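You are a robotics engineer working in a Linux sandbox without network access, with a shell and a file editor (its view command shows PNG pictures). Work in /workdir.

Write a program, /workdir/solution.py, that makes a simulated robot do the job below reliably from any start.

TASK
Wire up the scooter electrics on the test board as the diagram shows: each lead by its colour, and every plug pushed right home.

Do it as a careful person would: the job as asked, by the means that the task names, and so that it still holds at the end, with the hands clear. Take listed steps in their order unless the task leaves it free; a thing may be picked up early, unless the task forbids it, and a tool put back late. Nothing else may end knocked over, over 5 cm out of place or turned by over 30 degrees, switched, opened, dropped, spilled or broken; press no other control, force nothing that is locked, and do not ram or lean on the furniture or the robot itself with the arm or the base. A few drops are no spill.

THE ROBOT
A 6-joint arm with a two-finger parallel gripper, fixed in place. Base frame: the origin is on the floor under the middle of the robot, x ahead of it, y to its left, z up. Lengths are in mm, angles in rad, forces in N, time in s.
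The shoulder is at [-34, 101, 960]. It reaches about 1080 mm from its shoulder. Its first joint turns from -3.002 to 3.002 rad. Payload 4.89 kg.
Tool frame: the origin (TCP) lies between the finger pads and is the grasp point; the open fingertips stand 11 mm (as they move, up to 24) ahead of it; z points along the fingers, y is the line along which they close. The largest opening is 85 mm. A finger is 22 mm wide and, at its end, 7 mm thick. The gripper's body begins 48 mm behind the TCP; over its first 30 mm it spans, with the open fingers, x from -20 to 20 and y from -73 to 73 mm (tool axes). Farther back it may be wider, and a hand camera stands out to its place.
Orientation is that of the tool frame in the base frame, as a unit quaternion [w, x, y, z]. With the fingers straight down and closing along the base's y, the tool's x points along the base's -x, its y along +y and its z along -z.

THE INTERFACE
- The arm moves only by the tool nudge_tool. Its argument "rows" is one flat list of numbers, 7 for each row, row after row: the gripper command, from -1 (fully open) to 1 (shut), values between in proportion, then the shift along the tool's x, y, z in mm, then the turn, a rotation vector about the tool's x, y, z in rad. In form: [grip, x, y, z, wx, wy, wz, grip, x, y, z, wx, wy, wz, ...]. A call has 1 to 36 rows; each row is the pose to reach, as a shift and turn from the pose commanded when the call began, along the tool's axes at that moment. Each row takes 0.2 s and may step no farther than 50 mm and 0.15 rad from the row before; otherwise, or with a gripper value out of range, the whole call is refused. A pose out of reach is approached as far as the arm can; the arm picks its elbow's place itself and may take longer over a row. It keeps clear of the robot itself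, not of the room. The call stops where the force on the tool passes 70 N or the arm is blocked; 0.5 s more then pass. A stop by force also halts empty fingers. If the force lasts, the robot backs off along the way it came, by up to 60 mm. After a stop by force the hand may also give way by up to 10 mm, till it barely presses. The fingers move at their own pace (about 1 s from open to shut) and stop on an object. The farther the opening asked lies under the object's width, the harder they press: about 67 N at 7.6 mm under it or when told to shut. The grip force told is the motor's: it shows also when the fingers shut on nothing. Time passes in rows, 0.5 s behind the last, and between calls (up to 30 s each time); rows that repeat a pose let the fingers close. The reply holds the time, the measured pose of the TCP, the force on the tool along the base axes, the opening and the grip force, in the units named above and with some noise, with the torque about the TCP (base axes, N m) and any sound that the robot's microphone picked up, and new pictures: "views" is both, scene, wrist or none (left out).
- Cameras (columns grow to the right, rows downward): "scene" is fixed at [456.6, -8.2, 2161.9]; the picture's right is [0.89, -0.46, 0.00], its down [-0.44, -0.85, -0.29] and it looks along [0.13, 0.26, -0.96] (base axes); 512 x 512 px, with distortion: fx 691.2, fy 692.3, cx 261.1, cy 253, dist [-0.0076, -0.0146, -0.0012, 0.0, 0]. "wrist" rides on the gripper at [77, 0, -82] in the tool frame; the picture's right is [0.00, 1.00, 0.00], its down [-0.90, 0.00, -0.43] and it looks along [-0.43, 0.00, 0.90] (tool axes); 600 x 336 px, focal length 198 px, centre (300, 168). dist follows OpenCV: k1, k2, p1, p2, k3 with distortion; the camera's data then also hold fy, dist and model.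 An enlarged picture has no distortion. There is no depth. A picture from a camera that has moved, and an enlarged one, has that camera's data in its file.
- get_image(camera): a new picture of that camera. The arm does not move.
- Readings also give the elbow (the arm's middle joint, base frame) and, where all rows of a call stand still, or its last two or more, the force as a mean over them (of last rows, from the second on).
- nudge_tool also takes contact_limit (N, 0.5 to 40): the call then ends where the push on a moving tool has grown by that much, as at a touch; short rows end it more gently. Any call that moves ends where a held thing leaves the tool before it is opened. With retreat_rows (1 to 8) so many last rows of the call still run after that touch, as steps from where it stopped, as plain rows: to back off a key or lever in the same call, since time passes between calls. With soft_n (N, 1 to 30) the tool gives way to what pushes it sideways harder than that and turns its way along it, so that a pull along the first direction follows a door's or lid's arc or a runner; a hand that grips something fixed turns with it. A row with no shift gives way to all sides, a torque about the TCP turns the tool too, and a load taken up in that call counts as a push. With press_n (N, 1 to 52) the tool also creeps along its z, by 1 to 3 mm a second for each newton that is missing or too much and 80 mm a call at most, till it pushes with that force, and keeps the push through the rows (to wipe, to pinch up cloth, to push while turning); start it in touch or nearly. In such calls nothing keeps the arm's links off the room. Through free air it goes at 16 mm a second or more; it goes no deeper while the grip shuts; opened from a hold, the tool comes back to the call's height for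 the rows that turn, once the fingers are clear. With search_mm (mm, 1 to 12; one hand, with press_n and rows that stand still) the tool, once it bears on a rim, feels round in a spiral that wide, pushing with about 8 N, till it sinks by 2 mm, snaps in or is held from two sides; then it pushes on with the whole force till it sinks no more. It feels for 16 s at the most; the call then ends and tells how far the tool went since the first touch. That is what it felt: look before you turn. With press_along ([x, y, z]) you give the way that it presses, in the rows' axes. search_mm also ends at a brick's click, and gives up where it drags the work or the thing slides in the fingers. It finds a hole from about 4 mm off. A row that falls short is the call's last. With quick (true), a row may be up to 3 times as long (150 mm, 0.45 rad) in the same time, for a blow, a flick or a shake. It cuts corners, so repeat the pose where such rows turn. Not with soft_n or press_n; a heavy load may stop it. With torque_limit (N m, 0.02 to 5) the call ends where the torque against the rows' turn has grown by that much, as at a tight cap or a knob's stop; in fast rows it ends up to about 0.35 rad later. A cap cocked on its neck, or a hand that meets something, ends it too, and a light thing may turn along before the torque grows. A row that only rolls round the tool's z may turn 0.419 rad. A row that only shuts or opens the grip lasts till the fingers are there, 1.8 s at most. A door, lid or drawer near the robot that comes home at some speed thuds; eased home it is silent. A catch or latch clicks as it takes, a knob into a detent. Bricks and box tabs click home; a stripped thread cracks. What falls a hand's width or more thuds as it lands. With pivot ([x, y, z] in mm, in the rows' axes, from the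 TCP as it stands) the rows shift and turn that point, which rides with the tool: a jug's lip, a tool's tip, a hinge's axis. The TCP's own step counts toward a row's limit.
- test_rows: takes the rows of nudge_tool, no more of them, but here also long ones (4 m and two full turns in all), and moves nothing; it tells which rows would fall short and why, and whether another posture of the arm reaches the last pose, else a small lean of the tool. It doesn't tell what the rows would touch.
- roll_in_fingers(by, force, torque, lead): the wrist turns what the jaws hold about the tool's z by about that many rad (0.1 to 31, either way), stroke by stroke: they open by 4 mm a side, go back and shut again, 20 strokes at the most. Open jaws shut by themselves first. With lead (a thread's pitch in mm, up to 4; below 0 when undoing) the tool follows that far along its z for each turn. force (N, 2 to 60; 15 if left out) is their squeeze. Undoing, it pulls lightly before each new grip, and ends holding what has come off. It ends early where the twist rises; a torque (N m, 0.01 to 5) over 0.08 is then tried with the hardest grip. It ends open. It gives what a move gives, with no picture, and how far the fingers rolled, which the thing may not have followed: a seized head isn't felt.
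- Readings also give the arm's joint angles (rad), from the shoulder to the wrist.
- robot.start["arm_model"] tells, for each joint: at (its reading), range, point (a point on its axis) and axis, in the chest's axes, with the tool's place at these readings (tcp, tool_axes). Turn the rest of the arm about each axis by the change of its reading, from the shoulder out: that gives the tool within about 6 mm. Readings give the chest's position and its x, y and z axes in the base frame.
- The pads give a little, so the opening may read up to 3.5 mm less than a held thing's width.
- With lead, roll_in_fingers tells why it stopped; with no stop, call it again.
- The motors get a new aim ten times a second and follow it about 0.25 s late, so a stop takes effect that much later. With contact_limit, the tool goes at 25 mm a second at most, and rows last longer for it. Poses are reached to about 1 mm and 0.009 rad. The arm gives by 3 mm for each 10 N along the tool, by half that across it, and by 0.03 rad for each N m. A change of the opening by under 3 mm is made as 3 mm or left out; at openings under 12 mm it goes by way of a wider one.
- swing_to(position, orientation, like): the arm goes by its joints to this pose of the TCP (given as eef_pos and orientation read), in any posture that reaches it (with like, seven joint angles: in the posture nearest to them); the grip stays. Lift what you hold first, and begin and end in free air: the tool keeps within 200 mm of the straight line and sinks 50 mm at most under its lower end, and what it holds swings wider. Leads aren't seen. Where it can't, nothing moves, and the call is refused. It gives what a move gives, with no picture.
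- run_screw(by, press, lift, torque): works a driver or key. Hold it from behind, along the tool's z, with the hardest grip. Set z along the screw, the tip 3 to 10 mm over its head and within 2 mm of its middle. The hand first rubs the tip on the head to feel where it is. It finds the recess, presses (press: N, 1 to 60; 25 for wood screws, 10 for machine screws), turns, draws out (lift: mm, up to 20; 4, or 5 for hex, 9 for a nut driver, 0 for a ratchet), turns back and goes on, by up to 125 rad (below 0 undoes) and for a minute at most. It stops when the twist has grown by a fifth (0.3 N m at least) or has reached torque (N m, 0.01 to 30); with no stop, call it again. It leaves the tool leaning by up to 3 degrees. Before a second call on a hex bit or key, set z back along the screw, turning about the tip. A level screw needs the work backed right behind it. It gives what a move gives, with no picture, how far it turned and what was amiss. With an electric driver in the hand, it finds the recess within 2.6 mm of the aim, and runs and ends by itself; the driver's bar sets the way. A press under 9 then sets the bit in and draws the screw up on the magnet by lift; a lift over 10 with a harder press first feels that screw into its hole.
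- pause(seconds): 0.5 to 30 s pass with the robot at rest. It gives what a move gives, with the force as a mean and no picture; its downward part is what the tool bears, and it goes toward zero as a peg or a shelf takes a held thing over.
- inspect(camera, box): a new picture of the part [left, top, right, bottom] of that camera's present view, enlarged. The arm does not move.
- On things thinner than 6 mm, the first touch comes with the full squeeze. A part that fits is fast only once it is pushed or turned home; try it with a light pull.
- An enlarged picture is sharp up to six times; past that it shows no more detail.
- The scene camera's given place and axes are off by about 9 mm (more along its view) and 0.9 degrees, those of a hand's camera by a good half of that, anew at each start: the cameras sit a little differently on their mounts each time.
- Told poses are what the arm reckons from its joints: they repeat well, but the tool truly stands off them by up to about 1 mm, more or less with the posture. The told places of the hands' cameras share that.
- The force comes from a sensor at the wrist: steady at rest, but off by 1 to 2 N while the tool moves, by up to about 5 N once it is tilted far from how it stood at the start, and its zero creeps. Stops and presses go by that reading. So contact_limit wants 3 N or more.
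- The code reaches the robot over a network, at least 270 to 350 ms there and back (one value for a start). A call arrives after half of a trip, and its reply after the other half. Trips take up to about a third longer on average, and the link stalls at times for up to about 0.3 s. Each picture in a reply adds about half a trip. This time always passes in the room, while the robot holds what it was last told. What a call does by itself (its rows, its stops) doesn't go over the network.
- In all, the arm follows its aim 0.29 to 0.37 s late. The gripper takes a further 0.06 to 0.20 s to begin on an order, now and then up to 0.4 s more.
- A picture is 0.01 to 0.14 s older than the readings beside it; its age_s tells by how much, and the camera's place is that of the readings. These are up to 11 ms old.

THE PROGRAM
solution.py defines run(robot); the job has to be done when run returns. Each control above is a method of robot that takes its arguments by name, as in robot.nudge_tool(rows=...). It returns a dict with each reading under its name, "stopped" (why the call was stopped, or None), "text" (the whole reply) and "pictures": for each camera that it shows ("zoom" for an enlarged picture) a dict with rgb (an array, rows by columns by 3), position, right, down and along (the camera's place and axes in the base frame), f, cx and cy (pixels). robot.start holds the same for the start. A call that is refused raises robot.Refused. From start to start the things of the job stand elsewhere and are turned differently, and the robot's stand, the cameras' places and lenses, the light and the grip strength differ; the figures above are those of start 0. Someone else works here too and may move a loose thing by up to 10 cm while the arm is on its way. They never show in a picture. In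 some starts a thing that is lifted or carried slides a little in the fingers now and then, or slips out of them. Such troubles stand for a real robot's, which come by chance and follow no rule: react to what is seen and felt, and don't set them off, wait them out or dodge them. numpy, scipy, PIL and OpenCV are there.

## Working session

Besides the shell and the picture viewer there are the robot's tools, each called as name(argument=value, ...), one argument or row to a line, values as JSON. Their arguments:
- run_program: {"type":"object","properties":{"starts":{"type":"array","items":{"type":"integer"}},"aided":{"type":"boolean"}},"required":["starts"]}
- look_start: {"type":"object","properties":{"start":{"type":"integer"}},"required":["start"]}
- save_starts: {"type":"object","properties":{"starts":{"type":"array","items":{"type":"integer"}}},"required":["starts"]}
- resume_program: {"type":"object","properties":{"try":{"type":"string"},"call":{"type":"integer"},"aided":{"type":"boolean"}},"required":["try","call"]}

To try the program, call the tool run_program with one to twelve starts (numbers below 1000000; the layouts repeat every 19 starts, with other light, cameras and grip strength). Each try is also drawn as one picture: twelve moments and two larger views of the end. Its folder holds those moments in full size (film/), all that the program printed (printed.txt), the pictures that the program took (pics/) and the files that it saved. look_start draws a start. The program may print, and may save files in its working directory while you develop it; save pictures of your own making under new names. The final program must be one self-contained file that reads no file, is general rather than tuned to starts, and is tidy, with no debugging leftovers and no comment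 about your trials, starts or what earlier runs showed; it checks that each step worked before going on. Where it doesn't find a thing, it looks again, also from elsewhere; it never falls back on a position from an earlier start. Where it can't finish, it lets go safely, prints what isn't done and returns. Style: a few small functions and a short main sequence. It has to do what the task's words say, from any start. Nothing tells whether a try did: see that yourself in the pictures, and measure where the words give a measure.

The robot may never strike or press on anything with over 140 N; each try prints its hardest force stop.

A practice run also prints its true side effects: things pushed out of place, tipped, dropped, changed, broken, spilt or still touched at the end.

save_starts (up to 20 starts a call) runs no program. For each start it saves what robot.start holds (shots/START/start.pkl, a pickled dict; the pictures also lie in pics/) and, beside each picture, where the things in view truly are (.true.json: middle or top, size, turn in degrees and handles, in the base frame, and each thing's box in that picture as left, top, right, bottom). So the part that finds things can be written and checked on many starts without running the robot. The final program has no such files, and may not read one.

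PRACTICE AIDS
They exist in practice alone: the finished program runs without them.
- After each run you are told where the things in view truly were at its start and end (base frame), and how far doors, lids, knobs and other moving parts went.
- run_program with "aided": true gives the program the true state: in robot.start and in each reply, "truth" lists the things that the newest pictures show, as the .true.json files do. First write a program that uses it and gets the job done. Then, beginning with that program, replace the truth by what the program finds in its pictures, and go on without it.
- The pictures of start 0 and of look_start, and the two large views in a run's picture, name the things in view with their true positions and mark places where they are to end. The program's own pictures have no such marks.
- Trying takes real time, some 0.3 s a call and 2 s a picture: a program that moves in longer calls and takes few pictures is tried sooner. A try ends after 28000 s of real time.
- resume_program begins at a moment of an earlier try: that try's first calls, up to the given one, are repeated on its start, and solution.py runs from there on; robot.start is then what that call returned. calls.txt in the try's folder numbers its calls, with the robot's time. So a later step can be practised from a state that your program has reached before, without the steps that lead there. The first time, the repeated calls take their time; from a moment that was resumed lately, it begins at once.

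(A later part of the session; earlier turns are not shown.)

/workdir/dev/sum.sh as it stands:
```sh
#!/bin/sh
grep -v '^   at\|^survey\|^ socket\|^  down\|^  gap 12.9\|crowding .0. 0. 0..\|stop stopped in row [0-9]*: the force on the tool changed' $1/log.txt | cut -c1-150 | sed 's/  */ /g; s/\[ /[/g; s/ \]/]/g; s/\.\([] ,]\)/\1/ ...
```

run_program(
  starts=[19,2,8,9,10,13],
)

```text
start 19: the program ran to its end; ended at 620 s after 287 calls; force stops 0; side effects: none; picture: runs/012_start19/film.png
truly, at the start (base frame, mm): yellow lead middle [344.0, 398.0, 741.0]; yellow plug middle [383.0, 488.0, 746.0], turned -44.0 degrees; yellow plug middle [434.0, 438.0, 746.0], turned -44.0 degrees; red lead middle [425.0, 446.0, 743.0]; red plug middle [462.0, 541.0, 746.0], turned -62.0 degrees; red plug middle [495.0, 478.0, 746.0], turned -62.0 degrees; white lead middle [492.0, 375.0, 743.0]; white plug middle [566.0, 440.0, 746.0], turned -70.0 degrees; white plug middle [591.0, 373.0, 746.0], turned -70.0 degrees; purple lead middle [630.0, 226.0, 744.0]; purple plug middle [661.0, 320.0, 746.0], turned -40.0 degrees; purple plug middle [717.0, 274.0, 747.0], turned -40.0 degrees; blue lead middle [682.0, 181.0, 743.0]; blue plug middle [754.0, 249.0, 746.0], turned -67.0 degrees; blue plug middle [781.0, 182.0, 746.0], turned -68.0 degrees; green lead middle [853.0, -8.0, 743.0]
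truly, at the end (base frame, mm): yellow lead middle [520.0, 466.0, 766.0]; yellow plug middle [504.0, 589.0, 782.0], turned -45.0 degrees; yellow plug middle [642.0, 451.0, 782.0], turned -45.0 degrees; red lead middle [628.0, 363.0, 760.0]; red plug middle [606.0, 486.0, 782.0], turned -45.0 degrees; red plug middle [741.0, 352.0, 782.0], turned -46.0 degrees; white lead middle [429.0, 545.0, 763.0]; white plug middle [437.0, 656.0, 781.0], turned -45.0 degrees; white plug middle [539.0, 554.0, 782.0], turned -45.0 degrees; purple lead middle [843.0, 133.0, 765.0]; purple plug middle [847.0, 246.0, 782.0], turned -45.0 degrees; purple plug middle [957.0, 136.0, 782.0], turned -45.0 degrees; blue lead middle [690.0, 294.0, 765.0]; blue plug middle [677.0, 415.0, 782.0], turned -44.0 degrees; blue plug middle [811.0, 281.0, 782.0], turned -45.0 degrees; green lead middle [783.0, 197.0, 766.0]
seated [0, 1, 2, 3, 4, 5, 6, 7, 8, 9, 10, 11] 619.6

start 2: the program ran to its end; ended at 619 s after 292 calls; force stops 0; side effects: none; picture: runs/012_start2/film.png
truly, at the start (base frame, mm): yellow lead middle [446.0, 381.0, 743.0]; yellow plug middle [423.0, 477.0, 746.0], turned -8.0 degrees; yellow plug middle [494.0, 467.0, 746.0], turned -8.0 degrees; red lead middle [540.0, 371.0, 743.0]; red plug middle [577.0, 463.0, 746.0], turned -43.0 degrees; red plug middle [629.0, 414.0, 746.0], turned -43.0 degrees; white lead middle [623.0, 234.0, 743.0]; white plug middle [652.0, 329.0, 746.0], turned -38.0 degrees; white plug middle [708.0, 285.0, 746.0], turned -38.0 degrees; purple lead middle [703.0, 142.0, 743.0]; purple plug middle [746.0, 230.0, 746.0], turned -47.0 degrees; purple plug middle [795.0, 177.0, 746.0], turned -47.0 degrees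; blue lead middle [796.0, 68.0, 743.0]; blue plug middle [827.0, 161.0, 746.0], turned -39.0 degrees; blue plug middle [883.0, 116.0, 746.0], turned -39.0 degrees; green lead middle [910.0, -40.0, 743.0]
truly, at the end (base frame, mm): yellow lead middle [591.0, 395.0, 766.0]; yellow plug middle [575.0, 518.0, 782.0], turned -45.0 degrees; yellow plug middle [712.0, 380.0, 782.0], turned -46.0 degrees; red lead middle [691.0, 294.0, 763.0]; red plug middle [677.0, 416.0, 782.0], turned -45.0 degrees; red plug middle [811.0, 281.0, 782.0], turned -45.0 degrees; white lead middle [499.0, 474.0, 764.0]; white plug middle [507.0, 585.0, 782.0], turned -45.0 degrees; white plug middle [610.0, 483.0, 782.0], turned -45.0 degrees; purple lead middle [915.0, 61.0, 763.0]; purple plug middle [918.0, 175.0, 782.0], turned -45.0 degrees; purple plug middle [1027.0, 65.0, 782.0], turned -45.0 degrees; blue lead middle [761.0, 223.0, 765.0]; blue plug middle [748.0, 345.0, 782.0], turned -44.0 degrees; blue plug middle [882.0, 211.0, 782.0], turned -45.0 degrees; green lead middle [854.0, 127.0, 763.0]
seated [0, 1, 2, 3, 4, 5, 6, 7, 8, 9, 10, 11] 618.8

start 8: the program ran to its end; ended at 1602 s after 722 calls; force stops 0; side effects: none; picture: runs/012_start8/film.png
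truly, at the start (base frame, mm): yellow lead middle [403.0, 422.0, 743.0]; yellow plug middle [440.0, 513.0, 746.0], turned -44.0 degrees; yellow plug middle [492.0, 463.0, 746.0], turned -44.0 degrees; red lead middle [456.0, 337.0, 743.0]; red plug middle [521.0, 411.0, 746.0], turned -62.0 degrees; red plug middle [554.0, 348.0, 746.0], turned -62.0 degrees; white lead middle [557.0, 278.0, 743.0]; white plug middle [637.0, 336.0, 746.0], turned -75.0 degrees; white plug middle [655.0, 267.0, 746.0], turned -75.0 degrees; purple lead middle [759.0, 147.0, 743.0]; purple plug middle [752.0, 245.0, 746.0], turned -17.0 degrees; purple plug middle [821.0, 223.0, 746.0], turned -17.0 degrees; blue lead middle [639.0, 113.0, 742.0]; blue plug middle [704.0, 187.0, 746.0], turned -62.0 degrees; blue plug middle [737.0, 124.0, 747.0], turned -63.0 degrees; green lead middle [854.0, 10.0, 743.0]
truly, at the end (base frame, mm): yellow lead middle [590.0, 395.0, 767.0]; yellow plug middle [575.0, 518.0, 782.0], turned -45.0 degrees; yellow plug middle [712.0, 380.0, 782.0], turned -45.0 degrees; red lead middle [704.0, 290.0, 763.0]; red plug middle [677.0, 415.0, 782.0], turned -43.0 degrees; red plug middle [812.0, 281.0, 782.0], turned -45.0 degrees; white lead middle [499.0, 474.0, 764.0]; white plug middle [507.0, 585.0, 782.0], turned -45.0 degrees; white plug middle [610.0, 483.0, 782.0], turned -45.0 degrees; purple lead middle [829.0, 39.0, 760.0]; purple plug middle [917.0, 175.0, 782.0], turned -35.0 degrees; purple plug middle [776.0, -68.0, 673.0], turned -112.0 degrees; blue lead middle [641.0, 96.0, 664.0]; blue plug middle [729.0, 141.0, 747.0], turned -59.0 degrees; blue plug middle [645.0, 99.0, 510.0], turned -153.0 degrees; green lead middle [854.0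, 127.0, 763.0]
seated [0, 1, 2, 3, 4, 6, 7, 9, 10] 1601.2

start 9: the program ran to its end; ended at 590 s after 276 calls; force stops 0; side effects: none; picture: runs/012_start9/film.png
truly, at the start (base frame, mm): yellow lead middle [359.0, 606.0, 743.0]; yellow plug middle [399.0, 696.0, 746.0], turned -45.0 degrees; yellow plug middle [450.0, 645.0, 746.0], turned -45.0 degrees; red lead middle [510.0, 311.0, 741.0]; red plug middle [510.0, 410.0, 746.0], turned -22.0 degrees; red plug middle [577.0, 384.0, 747.0], turned -22.0 degrees; white lead middle [593.0, 367.0, 743.0]; white plug middle [604.0, 465.0, 746.0], turned -28.0 degrees; white plug middle [668.0, 431.0, 746.0], turned -28.0 degrees; purple lead middle [671.0, 306.0, 743.0]; purple plug middle [734.0, 382.0, 746.0], turned -61.0 degrees; purple plug middle [769.0, 319.0, 746.0], turned -61.0 degrees; blue lead middle [762.0, 169.0, 743.0]; blue plug middle [804.0, 255.0, 746.0], turned -44.0 degrees; blue plug middle [856.0, 204.0, 746.0], turned -44.0 degrees; green lead middle [741.0, 76.0, 741.0]
truly, at the end (base frame, mm): yellow lead middle [555.0, 501.0, 766.0]; yellow plug middle [539.0, 624.0, 782.0], turned -45.0 degrees; yellow plug middle [677.0, 487.0, 782.0], turned -45.0 degrees; red lead middle [655.0, 400.0, 764.0]; red plug middle [642.0, 522.0, 782.0], turned -45.0 degrees; red plug middle [776.0, 388.0, 782.0], turned -46.0 degrees; white lead middle [464.0, 580.0, 764.0]; white plug middle [472.0, 691.0, 782.0], turned -45.0 degrees; white plug middle [574.0, 589.0, 782.0], turned -45.0 degrees; purple lead middle [878.0, 168.0, 767.0]; purple plug middle [882.0, 281.0, 782.0], turned -45.0 degrees; purple plug middle [992.0, 172.0, 782.0], turned -45.0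 degrees; blue lead middle [724.0, 331.0, 766.0]; blue plug middle [713.0, 451.0, 782.0], turned -44.0 degrees; blue plug middle [847.0, 317.0, 782.0], turned -45.0 degrees; green lead middle [818.0, 233.0, 766.0]
seated [0, 1, 2, 3, 4, 5, 6, 7, 8, 9, 10, 11] 589.6

start 10: the program ran to its end; ended at 1768 s after 1055 calls; force stops 0; side effects: wi white lead a on the floor; wi white lead b on the floor; picture: runs/012_start10/film.png
truly, at the start (base frame, mm): yellow lead middle [157.0, 441.0, 743.0]; yellow plug middle [176.0, 538.0, 746.0], turned -33.0 degrees; yellow plug middle [236.0, 499.0, 746.0], turned -33.0 degrees; red lead middle [284.0, 274.0, 743.0]; red plug middle [352.0, 346.0, 746.0], turned -65.0 degrees; red plug middle [382.0, 281.0, 746.0], turned -65.0 degrees; white lead middle [378.0, 305.0, 743.0]; white plug middle [423.0, 394.0, 746.0], turned -48.0 degrees; white plug middle [471.0, 340.0, 746.0], turned -48.0 degrees; purple lead middle [488.0, 187.0, 743.0]; purple plug middle [501.0, 284.0, 746.0], turned -29.0 degrees; purple plug middle [564.0, 249.0, 746.0], turned -29.0 degrees; blue lead middle [497.0, 94.0, 743.0]; blue plug middle [575.0, 153.0, 746.0], turned -74.0 degrees; blue plug middle [595.0, 84.0, 746.0], turned -74.0 degrees; green lead middle [726.0, -84.0, 743.0]
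truly, at the end (base frame, mm): yellow lead middle [378.0, 394.0, 767.0]; yellow plug middle [362.0, 518.0, 781.0], turned -45.0 degrees; yellow plug middle [500.0, 381.0, 782.0], turned -46.0 degrees; red lead middle [478.0, 294.0, 764.0]; red plug middle [465.0, 416.0, 782.0], turned -45.0 degrees; red plug middle [599.0, 281.0, 782.0], turned -46.0 degrees; white lead middle [258.0, 270.0, 5.0]; white plug middle [312.0, 160.0, 7.0], turned -131.0 degrees; purple lead middle [701.0, 62.0, 762.0]; purple plug middle [705.0, 175.0, 781.0], turned -45.0 degrees; purple plug middle [815.0, 65.0, 781.0], turned -44.0 degrees; blue lead middle [548.0, 224.0, 765.0]; blue plug middle [536.0, 345.0, 782.0], turned -44.0 degrees; blue plug middle [670.0, 211.0, 782.0], turned -45.0 degrees; green lead middle [641.0, 127.0, 763.0]; green plug middle [635.0, 246.0, 782.0], turned -44.0 degrees
seated [1, 3, 4, 7, 9, 10, 11] 1767.2

start 13: the program ran to its end; ended at 614 s after 281 calls; force stops 0; side effects: none; picture: runs/012_start13/film.png
truly, at the start (base frame, mm): yellow lead middle [328.0, 513.0, 743.0]; yellow plug middle [369.0, 603.0, 746.0], turned -46.0 degrees; yellow plug middle [418.0, 550.0, 747.0], turned -45.0 degrees; red lead middle [418.0, 527.0, 743.0]; red plug middle [499.0, 583.0, 746.0], turned -77.0 degrees; red plug middle [516.0, 513.0, 746.0], turned -77.0 degrees; white lead middle [544.0, 363.0, 743.0]; white plug middle [575.0, 457.0, 746.0], turned -39.0 degrees; white plug middle [630.0, 411.0, 746.0], turned -39.0 degrees; purple lead middle [660.0, 314.0, 743.0]; purple plug middle [730.0, 383.0, 746.0], turned -67.0 degrees; purple plug middle [758.0, 317.0, 746.0], turned -67.0 degrees; blue lead middle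 [714.0, 119.0, 742.0]; blue plug middle [687.0, 213.0, 747.0], turned 2.0 degrees; blue plug middle [721.0, 206.0, 747.0], turned 17.0 degrees; green lead middle [801.0, 96.0, 743.0]
truly, at the end (base frame, mm): yellow lead middle [555.0, 501.0, 766.0]; yellow plug middle [539.0, 624.0, 782.0], turned -45.0 degrees; yellow plug middle [677.0, 487.0, 782.0], turned -46.0 degrees; red lead middle [654.0, 401.0, 763.0]; red plug middle [642.0, 522.0, 782.0], turned -45.0 degrees; red plug middle [776.0, 388.0, 782.0], turned -46.0 degrees; white lead middle [464.0, 580.0, 763.0]; white plug middle [472.0, 691.0, 782.0], turned -45.0 degrees; white plug middle [574.0, 589.0, 782.0], turned -45.0 degrees; purple lead middle [877.0, 174.0, 761.0]; purple plug middle [882.0, 281.0, 782.0], turned -45.0 degrees; purple plug middle [992.0, 172.0, 782.0], turned -45.0 degrees; blue lead middle [725.0, 330.0, 765.0]; blue plug middle [713.0, 451.0, 782.0], turned -44.0 degrees; blue plug middle [846.0, 316.0, 782.0], turned -46.0 degrees; green lead middle [818.0, 233.0, 765.0]
seated [0, 1, 2, 3, 4, 5, 6, 7, 8, 9, 10, 11] 612.9
```

```bash
cd /workdir && dev/sum.sh runs/012_start8 | cut -c1-420 | head -32
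```

```text
red [3, 6] [([200, -152, -20]), ([132, -130, -20])] t 38.8 | plug [200.5 -149.5 6.2 -17.3 -2.3] 1.0 | gap 12.8 | in hand [0.2 -0.4 -0.2] [0.2 -1.9] 0.88 | push 28 [0.2 -0 -0] [3 -1 -0] snap 12.8 |
red [3] [([216, -139, 80])] t 82.5 | plug [217.7 -139.4 7.3 77.6 -5.6] 1.0 | gap 12.8 | in hand [0.2 0.9 0.2] [0.6 -4.8] 0.96 | push 28 [0.1 -0.1 0.1] [0 -0 0] snap 12.8 |
blue [5, 8] [([490, -176, -20]), ([421, -157, -20])] t 117.6 | AWKWARD the lead lies under another | spot [515 -120 6.5 0 0] 1.88 | tow [386 -258 2] lag 198 turn -1.22 | gap 2.9 |
blue [5, 8] [([506, -168, -20]), ([482, -252, 170])] t 167.0 | FAILED the plug is not where it was seen |
blue [5, 8] [([506, -168, -20]), ([482, -253, 170])] t 195.6 | FAILED the plug is not where it was seen |
blue [5, 8] [([506, -168, -20]), ([482, -253, 170])] t 222.3 | FAILED the plug is not where it was seen |
blue [5, 8] [([506, -168, -20]), ([482, -253, 170])] t 248.2 | FAILED the plug is not where it was seen |
blue [5, 8] [([506, -168, -20]), ([482, -253, 170])] t 274.0 | FAILED the plug is not where it was seen |
blue [5, 8] [([506, -168, -20]), ([482, -253, 170])] t 300.0 | FAILED the plug is not where it was seen |
blue [5, 8] [([506, -168, -20]), ([481, -254, 170])] t 327.8 | FAILED the plug is not where it was seen |
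blue [5, 8] [([506, -168, -20]), ([482, -253, 170])] t 354.6 | FAILED the plug is not where it was seen |
blue [5, 8] [([506, -168, -20]), ([482, -253, 170])] t 381.4 | FAILED the plug is not where it was seen |
blue [5, 8] [([506, -168, -20]), ([482, -253, 170])] t 407.4 | FAILED the plug is not where it was seen |
blue [5, 8] [([506, -168, -20]), ([482, -253, 170])] t 434.2 | FAILED the plug is not where it was seen |
blue [5, 8] [([506, -168, -20]), ([482, -253, 170])] t 462.8 | FAILED the plug is not where it was seen |
blue [5, 8] [([506, -168, -20]), ([482, -253, 170])] t 489.1 | FAILED the plug is not where it was seen |
yellow [1, 4] [([4, -112, 0]), ([76, -110, 0])] t 504.9 | plug [75.2 -111.2 6.4 1.5 -2.7] 1.0 | gap 12.8 | in hand [-0.7 0.8 0.1] [0.4 -0.9] 0.96 | push 28 [0.2 0.3 -0.3] [-1 1 -0] snap 12.8 |
yellow [1] [([86, -128, 80])] t 545.6 | plug [88.5 -127.8 6.4 76.6 -1.9] 1.0 | gap 12.8 | in hand [-0.4 0.7 -0.1] [0.5 -0.8] 0.92 | push 28 [-0.3 0.1 -0.2] [1 -1 0] snap 12.8 |
green [7, 10] [([684, -79, 0]), ([612, -84, 0])] t 582.4 | plug [611.2 -86.8 7.3 3.1 -2.6] 1.0 | gap 12.8 | in hand [-0 -0.1 -0.3] [0.4 -1.2] 0.92 | push 28 [0.1 -5.6 -0] [0 -1 -0] 12.8 | push 40 [0.3 -0.7 -0.1] [-0 -1 -0] snap 12.8 |
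green [10] [([669, -85, -60])] t 623.5 | plug [667.1 -86 6.6 -55.7 -3.3] 0.93 | gap 12.8 | in hand [0.2 0.2 0.1] [0.1 -2.4] 0.88 | push 28 [0.3 -0.2 -0.6] [-0 -2 -1] snap 12.8 |
purple [9, 11] [([410, -80, 30]), ([474, -44, 30])] t 660.2 | AWKWARD the lead lies under another | spot [717.5 -120 6.5 0 0] 0.19 | tow [531 -164 2] lag 172 turn -1.4 | FAILED the fingers met something on their way down |
purple [9, 11] [([410, -80, 30]), ([474, -44, 30])] t 673.9 | AWKWARD the lead lies under another | FAILED the cord is nowhere free to take |
purple [9, 11] [([410, -80, 30]), ([475, -46, 30])] t 681.2 | crowding [3 0 0] | plug [414.3 -83.3 8.2 27.5 -2.5] 0.71 lean 0.35 | gap 13.1 | AWKWARD the cord caught on something | spot [717.5 -120 6.5 0 0] 0.2 | tow [478 -198 2] lag 170 turn 0.35 | gap 2.6 |
purple [9, 11] [([704, -86, 110]), ([742, -97, -140])] t 746.2 | AWKWARD the hand cannot get at the plug | spot [717.5 -120 6.5 0 0] 0.2 | tow [846 -120 2] lag 198 turn -0.52 | gap 1.9 |
purple [9, 11] [([720, -156, 30])] t 789.6 | plug [721.7 -157.2 6.9 27.3 -2.2] 1.0 | gap 12.8 | in hand [0.6 0.1 -0] [0.7 -0.9] 0.88 | push 28 [0.3 -0.6 0.2] [1 1 1] snap 12.8 |
purple [11] [([633, -274, 170])] t 836.2 | FAILED the plug is not where it was seen |
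purple [11] [([658, -276, -130])] t 851.8 | plug [645.4 -278.1 4.9 -158.9 0.5] 0.18 lean 0.35 | FAILED the plug has moved |
purple [11] [([660, -277, -130])] t 867.5 | plug [645.9 -278 6.5 -157.9 0.2] 0.18 lean 0.35 | FAILED the plug has moved |
purple [11] [([660, -277, -130])] t 883.8 | plug [646.9 -278.6 0.3 -156.9 3.6] 0.21 lean 0.35 | FAILED the plug has moved |
purple [11] [([658, -276, -130])] t 899.5 | plug [645.7 -277.5 7.3 -158.1 -0.9] 0.19 lean 0.35 | FAILED the plug has moved |
purple [11] [([658, -276, -130])] t 915.0 | plug [646.5 -277.3 4.3 -163.6 -0.7] 0.21 lean 0.35 | FAILED the plug has moved |
```

```bash
cd /workdir && dev/sum.sh runs/012_start10 | cut -c1-420 | head -24; grep '^ socket' runs/012_start10/log.txt | tail -40 | head -14
```

```text
red [3, 6] [([277, -168, -20]), ([210, -144, -20])] t 36.2 | plug [276.7 -168 7.1 -19.8 -3.3] 1.0 | gap 12.8 | in hand [1.7 0 -0.1] [-0.1 -1.4] 0.79 | push 28 [0.1 0.2 -0.3] [-2 -3 0] snap 12.8 |
red [3] [([202, -166, 90])] t 75.7 | plug [204.5 -165.3 7.2 89 -4.8] 1.0 | gap 12.8 | in hand [1.5 0.8 0.1] [0.1 -4.1] 1.0 | push 28 [-0 0.2 -0.4] [2 -5 0] snap 12.8 |
blue [5, 8] [([504, -122, -30]), ([566, -157, -30])] t 113.4 | plug [503.4 -121.7 6.9 -29 -3.6] 1.0 | gap 12.8 | in hand [0.6 0 -0.1] [0.1 -0.9] 0.79 | push 28 [-0 0.7 0.1] [2 -2 -0] snap 12.8 |
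blue [8] [([538, -154, -80])] t 154.6 | plug [536.9 -154.6 7 -82.3 -4.5] 1.0 | gap 12.8 | in hand [0.6 -1.5 -0.2] [-0.1 -1.6] 0.75 | push 28 [0.3 -0.2 -0.2] [1 -1 -0] snap 12.8 |
yellow [1, 4] [([-49, -134, 10]), ([22, -118, 10])] t 191.6 | plug [19.7 -116.6 7.5 12.4 -2.4] 1.0 | gap 12.8 | in hand [1.5 -0.4 -0.2] [0.4 -1.7] 0.79 | push 28 [-0.1 -0.5 0.7] [2 3 2] snap 12.8 |
yellow [1] [([89, -145, 80])] t 234.2 | plug [88.5 -145.8 7.1 82.9 -3] 1.0 | gap 12.8 | in hand [1.2 0.5 -0.1] [0.4 -1.4] 0.83 | push 28 [-0.3 0.1 0.2] [1 -5 2] snap 12.8 |
green [7, 10] [([765, -84, 30]), ([702, -118, 30])] t 272.5 | plug [702.7 -119.4 7.2 28.7 -4.8] 0.94 | gap 12.8 | in hand [0.6 0.5 -0] [0.4 -1.4] 0.79 | push 28 [-0.1 0.3 0.5] [0 -1 3] snap 12.8 |
green [10] [([686, -109, -70])] t 315.0 | plug [682.9 -109.3 6.9 -67.4 -5.6] 0.97 | gap 12.8 | in hand [0.4 0 -0.2] [0.1 -6.6] 0.79 | push 28 [0.2 1 -0.7] [-2 -3 0] snap 12.8 |
purple [9, 11] [([426, -58, 20]), ([356, -73, 10])] t 353.3 | AWKWARD the lead lies under another | spot [697.5 -120 6.5 0 0] 0.13 | tow [422 -212 2] lag 151 turn -0.17 | gap 2.5 |
purple [9, 11] [([733, -130, 10]), ([672, -128, -10])] t 391.2 | plug [671.5 -129.9 7 -8 -2.8] 1.0 | gap 12.8 | in hand [1.6 0.4 0.1] [0.2 -4.8] 0.71 | push 28 [0.2 0.1 -0.4] [-1 -1 2] snap 12.8 |
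purple [11] [([726, -126, -60])] t 426.9 | plug [727.1 -122.9 7 -56 -3.3] 1.0 | gap 12.8 | in hand [0.9 -0.1 0.4] [0.1 -6.1] 0.88 | push 28 [-0.3 0.5 -0.5] [1 -5 0] snap 12.8 |
white [0, 2] [([228, -62, -10]), ([301, -60, -10])] t 465.5 | AWKWARD the lead lies under another | spot [40 -120 6.5 0 0] 0.09 | tow [223 -95 2] lag 272 turn 1.57 | gap 7.2 |
white [0, 2] [] t 513.2 | AWKWARD no loose plug is in view | FAILED the cord is nowhere free to take |
white [0, 2] [] t 540.4 | AWKWARD no loose plug is in view | FAILED the cord is nowhere free to take |
white [0, 2] [] t 565.8 | AWKWARD no loose plug is in view | FAILED the cord is nowhere free to take |
white [0, 2] [] t 592.9 | AWKWARD no loose plug is in view | FAILED the cord is nowhere free to take |
white [0, 2] [] t 620.2 | AWKWARD no loose plug is in view | FAILED the cord is nowhere free to take |
white [0, 2] [] t 647.6 | AWKWARD no loose plug is in view | FAILED the cord is nowhere free to take |
white [0, 2] [] t 675.1 | AWKWARD no loose plug is in view | FAILED the cord is nowhere free to take |
white [0, 2] [] t 702.1 | AWKWARD no loose plug is in view | spot [80 -120 6.5 0 0] 0.04 | tow [145 -284 2] lag 205 turn -0.17 | gap 0.0 |
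white [0, 2] [] t 757.7 | AWKWARD no loose plug is in view | FAILED the cord is nowhere free to take |
white [0, 2] [] t 772.7 | AWKWARD no loose plug is in view | FAILED the cord is nowhere free to take |
white [0, 2] [] t 787.9 | AWKWARD no loose plug is in view | FAILED the cord is nowhere free to take |
 socket 1 [ 0.3  0.4 -0.1] [ 0.8 -0.4] 1.0
 socket 7 [ 0.3  0.5 -0.1] [0.1 0.2] 0.97
 socket 10 [ 0.4 -0.3 -0.1] [-1.9  5.1] 0.85
 socket 9 [ 0.3 -0.  -0.1] [ 0.4 -0.8] 1.0
 socket 11 [-0.2 -0.  -0.1] [-0.4  0.6] 1.0
 socket 0 [-0.  -1.6 -0. ] [-0.1  0.2] 0.12
 socket 2 [ -0.1 -10.6  -0. ] [-0.7  0.7] 0.24
 socket 0 [ 0.1 -1.8 -0. ] [0.7 0.3] 0.12
 socket 2 [-0.  -9.7 -0.1] [0.6 5.8] 0.35
 socket 0 [-0.1 -9.9 -0. ] [-0.5  1.7] 0.24
 socket 2 [ 0.1 -1.7  0. ] [0.6 0.2] 0.15
 socket 0 [ 0.1 -7.  -0. ] [0.8 0.9] 0.24
 socket 2 [ 0.5 -1.7  0. ] [-2.   0.1] 0.18
 socket 0 [ 0.1 -1.7 -0. ] [0.6 0.3] 0.15
```

```bash
cd /workdir && ls && wc -l src/*.py && cat src/a_base.py
```

```text
build.sh
dev
pics
runs
shots
solution.py
src
src_v1
start0
tmp
  242 src/a_base.py
  108 src/b_board.py
   99 src/c_plug.py
  411 src/d_work.py
  860 total
"""Wires the scooter test board as its diagram shows.

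Lengths are in mm, angles in rad, forces in N. A place at the board is given as
(along, depth, height): along the row of sockets from the first one, in from the
units' faces (negative in front of them), and up from the table.
"""
from collections import namedtuple

import cv2
import numpy as np
from scipy import ndimage
from scipy.optimize import least_squares
from scipy.spatial.transform import Rotation

UP = np.array([0.0, 0.0, 1.0])
HUES = {"red": 3, "yellow": 54, "green": 135, "blue": 218, "purple": 275}
COLOURS = [*HUES, "white"]

# The test board.
SOCKETS = np.array([0, 95, 145, 240, 290, 340, 430, 480, 530, 580, 660, 735.0])
SOCKET_HEIGHT, SOCKET_RADIUS = 42.0, 3.25
STATOR, SWITCH, KNOB_DEPTH, KNOB_HEIGHT = 290.0, 660.0, 30.0, 90.0  # windings and button
BENCH_HEIGHT = 740.0  # only for the first rough look; the survey measures it
BENCH_FRONT = -260.0

# A plug, measured from its middle: the grip's radius, its face and the pin's tip.
PLUG_RADIUS, PLUG_FACE, PLUG_TIP = 6.5, 14.0, 24.0
CORD_RADIUS, CORD_LENGTH = 1.75, 295.0

# The arm and the hand.
ARM_SPAN, WRIST_OUT, WRIST_ASIDE, WRIST_BACK = 803.0, 100.0, 133.0, 242.0
FINGER_LENGTH, FINGER_HALF_WIDTH = 23.7, 11.0
CAMERA, CAMERA_SLANT = np.array([77.0, 0.0, -82.0]), 0.445
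HAND_CORNERS = np.array([(x, side * y, z) for side in (-1, 1) for x, y, z in (
    (-11, 20, 24), (11, 20, 24), (-11, 30, 0), (11, 30, 0), (-20, 68, -45), (20, 68, -45), (100, 48, -60))])
LEAN, WRIST_RANGE, GIVE = 0.2, 2.75, 0.3  # GIVE is in mm for each N
OPEN, AJAR, SHUT = 85.0, 25.0, 0.0

Pose = namedtuple("Pose", "position heading lean")
Plug = namedtuple("Plug", "centre axis")


class Failed(Exception):
    """A step did not work."""


class Awkward(Failed):
    """A lead has to be laid elsewhere before its plug can be taken."""


# ---------------------------------------------------------------- geometry

def unit(v):
    return v / np.linalg.norm(v, axis=-1, keepdims=True)


def wrap(angle):
    return (angle + np.pi) % (2 * np.pi) - np.pi


def direction(heading, tilt=0.0):
    return np.array([np.cos(heading) * np.cos(tilt), np.sin(heading) * np.cos(tilt), np.sin(tilt)])


def heading_of(v):
    return np.arctan2(v[1], v[0])


def tool_axes(heading, lean):
    """Fingers down and leaning towards the heading, the camera behind them."""
    x, z = -direction(heading, lean), direction(heading, lean - np.pi / 2)
    return np.column_stack([x, np.cross(z, x), z])


class Frame:
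    """An upright frame whose second axis points along a heading."""

    def __init__(self, origin, heading):
        self.origin, self.heading = np.asarray(origin, float), heading
        self.axes = np.array([direction(heading - np.pi / 2), direction(heading), UP])

    def at(self, along, depth, height=0.0):
        return self.origin + np.stack(np.broadcast_arrays(along, depth, height), -1) @ self.axes

    def local(self, point):
        return (point - self.origin) @ self.axes.T

    def grid(self, half_width, half_depth, step):
        return self.at(*np.meshgrid(np.arange(-half_width, half_width + 1e-6, step),
                                    np.arange(-half_depth, half_depth + 1e-6, step)))


class View:
    """A picture with its camera, corrected by the error of the camera's mount."""

    def __init__(self, picture, mount=np.zeros(6), grey=1.0):
        told = np.column_stack([picture["right"], picture["down"], picture["along"]])
        self.picture, self.grey = picture, grey
        self.eye = picture["position"] + told @ mount[:3]
        self.axes = told @ Rotation.from_rotvec(mount[3:]).as_matrix()

    def project(self, points):
        picture, q = self.picture, (points - self.eye) @ self.axes
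        xy = q[..., :2] / np.maximum(q[..., 2:], 1.0)
        if "dist" in picture:
            r2 = np.minimum((xy ** 2).sum(-1, keepdims=True), 1.0)
            xy = xy * (1 + r2 * (picture["dist"][0] + r2 * picture["dist"][1]))
        return xy * picture["f"] + [picture["cx"] - 0.5, picture["cy"] - 0.5]

    def sample(self, image, points, outside=0.0):
        pixels = self.project(points).astype(np.float32)
        return cv2.remap(image, pixels, None, cv2.INTER_LINEAR, borderValue=(outside,) * 3)

    def rgb(self):
        """The picture in units of the table's grey, with burnt-out parts kept neutral."""
        return np.minimum(self.picture["rgb"] / self.grey, 255 / np.max(self.grey)).astype(np.float32)

    def tint(self, colour):
        """How strongly each pixel shows a colour."""
        hue, saturation, value = cv2.split(cv2.cvtColor(self.rgb(), cv2.COLOR_RGB2HSV))
        if colour == "white":
            return value * np.clip(1 - 2 * saturation, 0, 1)
        off = (hue - HUES[colour] + 180) % 360 - 180
        return value * saturation * np.exp(-(off / 16) ** 2)

    def mask(self, colour):
        """1 where a lead of that colour shows against the table, else 0."""
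        tint = self.tint(colour)
        if colour != "white":
            return np.clip(tint / 0.2 - 0.6, 0, 1)
        level = np.where(tint < 0.5, 100, np.minimum(100 * tint, 255)).astype(np.uint8)
        table = cv2.medianBlur(level, int(self.picture["f"] / 4) | 1) / np.float32(100)
        return np.clip((tint / table - 1.1) / 0.12, 0, 1)


def find_edges(view, image, points, normals, reach):
    """Where the image falls most steeply along each normal: offsets and heights of the steps."""
    steps = np.linspace(-reach, reach, 41)
    profiles = view.sample(image, points[:, None] + steps[:, None] * normals[:, None])
    pixel = np.linalg.norm(points[0] - view.eye) / view.picture["f"]
    width = max(pixel / (steps[1] - steps[0]), 1.0)
    fall = -ndimage.gaussian_filter1d(profiles, width, axis=1, order=1, mode="nearest")
    return steps[fall.argmax(1)], 2.5 * width * fall.max(1)


# ---------------------------------------------------------------- the hand

class Hand:
    """The robot's hand with its camera."""

    def __init__(self, robot):
        self.robot, self.gap, self.heard = robot, OPEN, ""
        self.mount, self.grey = np.zeros(6), 1.0
        self.shoulder = np.add(robot.start["chest position"], robot.start["arm_model"]["point"][0])
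        self._read(robot.start)

    def _read(self, reply):
        w, x, y, z = reply["orientation"]
        self.reply = reply
        self.heard += "".join(line for line in reply["text"].splitlines() if line.startswith("heard"))
        self.position = np.array(reply["eef_pos"])
        self.axes = Rotation.from_quat([x, y, z, w]).as_matrix()
        self.heading = np.arctan2(-self.axes[0, 1], self.axes[1, 1])
        self.lean = np.arctan2(-self.axes[2, 0], -self.axes[2, 2])

    def _row(self, pose):
        shift = (pose.position - self.position) @ self.axes
        turn = Rotation.from_matrix(self.axes.T @ tool_axes(pose.heading, pose.lean)).as_rotvec()
        return [float(v) for v in (1 - 2 * self.gap / OPEN, *shift, *turn)]

    def _stay(self, count, **options):
        self._read(self.robot.nudge_tool(rows=[1 - 2 * self.gap / OPEN, 0, 0, 0, 0, 0, 0] * count, **options))

    def shifted(self, shift=0.0):
        return Pose(self.position + shift, self.heading, self.lean)

    def wrist_angle(self, pose):
        """About how far the wrist stands from the middle of its range."""
        return wrap(pose.heading - heading_of(pose.position - self.shoulder) + 0.2)

    def reaches(self, pose):
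        """Whether the arm gets there with its elbow still bent."""
        x, y, z = pose.position - WRIST_BACK * tool_axes(pose.heading, pose.lean)[:, 2] - self.shoulder
        return np.hypot(np.sqrt(max(x * x + y * y - WRIST_ASIDE ** 2, 0)) - WRIST_OUT, z) < ARM_SPAN

    def move(self, *poses, step=45.0, limit=None):
        """Goes straight from pose to pose; False if a touch, a slip or the arm's reach ended the move."""
        path = [self.shifted()]
        for pose in poses:
            last = path[-1]
            turn = wrap(pose.heading - last.heading)
            turn += 2 * np.pi * round((self.wrist_angle(pose) - self.wrist_angle(last) - turn) / (2 * np.pi))
            shift, tip = pose.position - last.position, pose.lean - last.lean
            count = 1 + int(max(np.linalg.norm(shift) / step, np.hypot(turn, tip) / 0.13))
            path += [Pose(last.position + k * shift, last.heading + k * turn, last.lean + k * tip)
                     for k in np.arange(1, count + 1) / count]
        options = {} if limit is None else {"contact_limit": limit}
        per_call = 36 if np.ptp([pose.heading for pose in path]) < 2.5 else 18
        for first in range(1, len(path), per_call):
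            rows = [v for pose in path[first:first + per_call] for v in self._row(pose)]
            self._read(self.robot.nudge_tool(rows=rows, **options))
            if self.reply["stopped"]:
                log("    stop", self.reply["stopped"][:90])
                return False
        return True

    def grip(self, gap):
        """Drives the fingers to an opening and returns the opening that they reach."""
        self.gap = gap
        self._stay(2)
        return self.reply["finger_gap"]

    def feel_for_hole(self, way):
        self._stay(3, press_n=10, search_mm=4, press_along=[float(v) for v in way @ self.axes])

    def ease_off(self, way):
        """Takes back a push along a way, so that the hand stays put when it lets go."""
        push = -way @ self.reply["contact_force"]
        if push > 3:
            self.move(self.shifted(-GIVE * push * way), step=3)

    def look(self, point, zoom):
        """An enlarged picture from the hand's camera, with a point as near its middle as may be."""
        start = self.robot.start["pictures"]["wrist"]
        size = np.array(start["rgb"].shape[1::-1], float)
        x, y, z = (point - self.position) @ self.axes - CAMERA
        slant = np.arctan2(-x, z) - CAMERA_SLANT
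        middle = size / 2 + start["f"] * np.array([y / np.hypot(x, z) / np.cos(slant), np.tan(slant)])
        corner = np.clip(middle - size / zoom / 2, 0, size - size / zoom)
        box = [int(round(v)) for v in (*corner, *(corner + size / zoom))]
        return View(self.robot.inspect(camera="wrist", box=box)["pictures"]["zoom"], self.mount, self.grey)

    def vantage(self, point, heading, lean, distance, slant):
        """The pose that sees a point from a distance, a slant ahead of the fingers' line.

        It leans more than asked where the arm would not reach."""
        for lean in lean + np.arange(0, 0.6, 0.05):
            eye = point - distance * direction(heading, lean + slant - np.pi / 2)
            pose = Pose(eye - tool_axes(heading, lean) @ CAMERA, heading, lean)
            if self.reaches(pose):
                break
        return pose
```

```bash
cd /workdir && cat src/b_board.py src/c_plug.py
```

```text
# ---------------------------------------------------------------- the board

def spot_board(picture):
    """The board's rough frame from the ignition box, the switch and the stator's windings."""
    view = View(picture, grey=np.median(picture["rgb"].reshape(-1, 3), 0))
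    top = BENCH_HEIGHT + KNOB_HEIGHT
    middle = view.eye + view.axes[:, 2] * (top - view.eye[2]) / view.axes[2, 2]
    grid = Frame(middle, 0.0).grid(900, 900, 2.5)
    hue, saturation, value = cv2.split(cv2.cvtColor(view.sample(view.rgb(), grid), cv2.COLOR_RGB2HSV))

    def patch(middle_hue, least_saturation, size, where=True):
        mask = (np.abs((hue - middle_hue + 180) % 360 - 180) < 12) & (saturation > least_saturation)
        mask &= (value > 0.35) & where
        density = cv2.GaussianBlur(mask.astype(np.float32), (0, 0), size / 6)
        peak = grid[np.unravel_index(density.argmax(), density.shape)]
        near = mask & (np.linalg.norm(grid - peak, axis=-1) < size)
        if near.sum() < 12:
            raise Failed("the board is not in view")
        return grid[near].mean(0)

    def around(point, radius):
        return np.linalg.norm(grid - point, axis=-1) < radius

    ignition = patch(226, 0.38, 130)
    box = patch(55, 0.5, 45, around(ignition, 220))
    switch = patch(0, 0.45, 20, around(box, 35))
    stator = patch(20, 0.5, 45, around(2.4 * ignition - 1.4 * box, 110))
    if abs(np.linalg.norm(switch - stator) - (SWITCH - STATOR)) > 25:
        raise Failed("the board is partly hidden")
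    x, y, _ = switch - stator
    heading = np.arctan2(x, -y)
    centre = Frame((stator + switch) / 2, heading)
    return Frame(centre.at(-(STATOR + SWITCH) / 2, -KNOB_DEPTH, -KNOB_HEIGHT), heading)


def spot_sockets(view, board, along, half_width, half_height, step=0.25):
    """Middles of the dark discs with a bright rim on the units' faces, around a place on the row."""
    grid = board.at(*np.broadcast_arrays(along + np.arange(-half_width, half_width, step), 0.0,
                                         SOCKET_HEIGHT + np.arange(-half_height, half_height, step)[:, None]))
    image = np.log(cv2.GaussianBlur(view.picture["rgb"].mean(2, dtype=np.float32), (0, 0), 0.5) + 15)
    face = view.sample(image, grid, outside=np.log(15))
    inner = cv2.dilate(cv2.blur(face, (5, 5)), cv2.getStructuringElement(cv2.MORPH_ELLIPSE, (11, 11)))
    angles = np.linspace(0, 2 * np.pi, 16, endpoint=False)
    ring = np.column_stack([np.sin(angles), np.cos(angles)])
    rim = np.min([np.max([np.roll(face, np.round(radius / step * way).astype(int), (0, 1))
                          for radius in (3.2, 3.5, 3.8, 4.1)], 0) for way in ring], 0)
    score = cv2.blur(rim - inner, (3, 3))
    normals = ring @ board.axes[[2, 0]]
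    found = []
    for centre in grid[(score > 0.1) & (score == ndimage.maximum_filter(score, 25))]:
        for _ in range(3):
            offsets, _ = find_edges(view, -image, centre + SOCKET_RADIUS * normals, normals, 1.0)
            centre = centre + 2 * offsets @ normals / len(normals)
        if offsets.std() < 0.25 and abs(offsets.mean()) < 0.6:
            found.append(centre)
    return np.reshape(found, (-1, 3))


def fit_board(sightings, board, mount):
    """The board's frame and the camera's mount that best explain (picture, socket, pixel) sightings."""
    def errors(x):
        frame = Frame(x[:3], x[3])
        misses = [View(picture, x[4:]).project(frame.at(SOCKETS[socket], 0, SOCKET_HEIGHT)) - pixel
                  for picture, socket, pixel in sightings]
        return np.concatenate([*misses, x[4:] / [10, 10, 20, 0.02, 0.02, 0.02]])

    fit = least_squares(errors, [*board.origin, board.heading, *mount], loss="soft_l1", x_scale="jac")
    misses = np.linalg.norm(fit.fun[:-6].reshape(-1, 2), axis=1)
    return Frame(fit.x[:3], fit.x[3]), fit.x[4:], misses


def name_sockets(spots, board, most_shift):
    """Numbers the (view, point) spots that lie as the sockets do, up to one common shift."""
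    places = board.local(np.reshape([point for _, point in spots], (-1, 3)))
    shifts = places[:, None] - np.column_stack([SOCKETS, 0 * SOCKETS, 0 * SOCKETS + SOCKET_HEIGHT])
    guesses = [np.zeros(3), *shifts[np.linalg.norm(shifts, axis=-1) < most_shift]]
    agree = max((np.linalg.norm(shifts - guess, axis=-1) < 9 for guess in guesses), key=np.sum)
    return [(spots[k][0].picture, socket, spots[k][0].project(spots[k][1]))
            for k, socket in np.argwhere(agree)]


def survey(hand, board):
    """Measures the board and the camera's mount from the sockets, seen from afar and then from near."""
    def look(along, turn, lean, distance):
        target = board.at(along, 0, SOCKET_HEIGHT)
        hand.move(hand.vantage(target, board.heading + turn, lean, distance, 0.55))
        return hand.look(target, 2.2).picture, along

    def refit(shots, half_height, most_shift):
        views = [(View(picture, hand.mount), along) for picture, along in shots]
        spots = [(view, point) for view, along in views
                 for point in spot_sockets(view, board, along, 170, half_height)]
        sightings = name_sockets(spots, board, most_shift)
        frame, hand.mount, misses = fit_board(sightings, board, hand.mount)
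        log("survey", len(spots), len(sightings), frame.origin.round(1), round(frame.heading, 4), hand.mount.round(4), misses.max().round(1))
        if (misses < 2).sum() < 2 * len(shots):
            raise Failed("too few sockets are in view")
        return frame

    shots = [look(along, 0, 0.55, 235) for along in (120, 390, 630)]
    board = refit(shots, 35, 70)
    board = refit(shots, 12, 0)
    shots += [look(*pose, 200) for pose in ((670, -0.4, 0.3), (520, 0.6, 0.55), (400, -0.6, 0.15),
                                            (240, 0.6, 0.15), (130, -0.6, 0.55), (60, 0, LEAN))]
    board = refit(shots, 16, 0)
    return refit(shots, 8, 0)



# ---------------------------------------------------------------- seeing leads

# Patterns of (weight, from, to along the thing, from, to beside its axis).
PLUG_PATTERN = ((1.0, -13, 13, 0, 5), (0.3, -27, -17, 0, 2.5), (-0.4, 19, 28, 0, 6),
                (-0.5, -14, 14, 11, 15), (-0.2, -28, -20, 6.5, 10))
CORD_PATTERN = ((1.0, -10, 10, 0, 1.5), (-6.0, -14, 14, 5.5, 21))
FINGER_PATTERN = ((1.0, -15, 15, 0, 21),)


def match(mask, pattern, turns, step):
    """How well a mask seen from above fits a pattern, for each turn and place."""
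    x, y = np.meshgrid(*[np.arange(-33, 33.1, step)] * 2)
    scores = []
    for turn in turns:
        along, aside = x * np.cos(turn) + y * np.sin(turn), np.abs(y * np.cos(turn) - x * np.sin(turn))
        areas = [(weight, (along >= a) & (along <= b) & (aside >= c) & (aside <= d)) for weight, a, b, c, d in pattern]
        scores.append(cv2.filter2D(mask, -1, sum(weight * area / area.sum() for weight, area in areas)))
    return np.array(scores)


def table_grid(board, middle, half_width, half_depth, height, step):
    along, depth, _ = board.local(middle)
    return Frame(board.at(along, depth, height), board.heading).grid(half_width, half_depth, step)


def others(view, colour, among=COLOURS):
    """1 where a lead of another colour shows."""
    return np.max([view.mask(other) * (other != colour) for other in {colour, *among}], 0)


def spot_plugs(view, colour, board, middle, half_width, half_depth, step=1.5):
    """The plugs of a colour that lie on the table around a point, the clearest first."""
    grid = table_grid(board, middle, half_width, half_depth, PLUG_RADIUS, step)
    depth, turns = board.local(grid)[..., 1], np.radians(np.arange(0, 360, 10))
    scores = match(view.sample(view.mask(colour), grid) * (depth < 0), PLUG_PATTERN, turns, step)
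    best, plugs = scores.max(0), []
    while best.max() > 0.8:
        row, column = np.unravel_index(best.argmax(), best.shape)
        plug = Plug(grid[row, column], direction(board.heading - np.pi / 2 + turns[scores[:, row, column].argmax()]))
        offset = grid - plug.centre
        best[(np.abs(offset @ plug.axis) < 32) & (np.abs(np.cross(offset, plug.axis)[..., 2]) < 11)] = 0
        plugs += [plug] if depth[row, column] < -16 else []
    return plugs


def spot_cord(view, colour, board, middle, half_width, half_depth, step=1.5):
    """Points of a cord with room for a finger on each side, its headings there and how clear they are."""
    grid = table_grid(board, middle, half_width, half_depth, CORD_RADIUS, step)
    turns = np.radians(np.arange(0, 180, 10))
    scores = match(view.sample(view.mask(colour), grid), CORD_PATTERN, turns, step)
    scores -= 6 * match(view.sample(others(view, colour), grid), FINGER_PATTERN, turns, step)
    best = scores.max(0)
    found = (best > 0.4) & (best == ndimage.maximum_filter(best, 3)) & (board.local(grid)[..., 1] < -30)
    return grid[found], board.heading - np.pi / 2 + turns[scores.argmax(0)[found]], best[found]


def outline(view, plug, held):
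    """Points on a plug's edges in a view, with outward normals. The fingers hide a held plug's sides."""
    rings = [(13.7, 6.4, angle) for angle in (8, 22, 36, 50)]
    rings += [(-14, 6.45, angle) for angle in ((20, 35, 48, 60) if held else (90, 105, 120))]
    rings += [(-22, 3.2, 90), (-23.5, 3.0, 90), (-24, 2.95, 110), (-24, 2.95, 125)]
    rings += [] if held else [(along, 6.4, 90) for along in (-12, -6, -2, 2, 6, 11)]
    along, radius, angle = np.array(rings + [(t, r, -a) for t, r, a in rings]).T[..., None]
    cos, sin = np.cos(np.radians(angle)), np.sin(np.radians(angle))
    sight = unit(plug.centre - view.eye)
    side, slant = unit(np.cross(plug.axis, sight)), plug.axis @ sight
    top = np.copysign(1, slant) * np.cross(plug.axis, side)
    points = plug.centre + along * plug.axis + radius * (cos * top + sin * side)
    return points, unit(cos * np.cross(sight, side) + max(abs(slant), 0.05) * sin * side)


def fit_plug(views, colour, guess, slack, held=False):
    """The pose near a guess that best fits a plug's edges, and the share of the edges that it finds.

    slack says how far off the guess may well be: sideways, lengthways, in height, heading and tilt."""
    frame = Frame(guess.centre, heading_of(guess.axis))

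    def posed(x):
        return Plug(frame.at(*x[:3]), direction(frame.heading + x[3], np.arcsin(guess.axis[2]) + x[4]))

    def misses(x, edges):
        return np.concatenate([np.where(seen, ((outline(view, posed(x), held)[0] - view.eye) * normals).sum(1), 9)
                               for view, normals, seen in edges])

    def errors(x, edges, scale):
        return np.r_[np.arctan(misses(x, edges) / scale), x / slack]

    x, tints = np.zeros(5), [view.tint(colour) for view in views]
    for reach in (4.0, 3.0, 2.0, 1.2, 0.8):
        edges = []
        for view, tint in zip(views, tints):
            points, normals = outline(view, posed(x), held)
            offsets, heights = find_edges(view, tint, points, normals, reach)
            rays = unit(points + offsets[:, None] * normals - view.eye)
            edges.append((view, unit(normals - rays * (normals * rays).sum(1, keepdims=True)), heights > 0.05))
        x = least_squares(errors, x, args=(edges, reach / 2.5), x_scale=slack).x
    return posed(x), np.mean(np.abs(misses(x, edges)) < 0.5)
```

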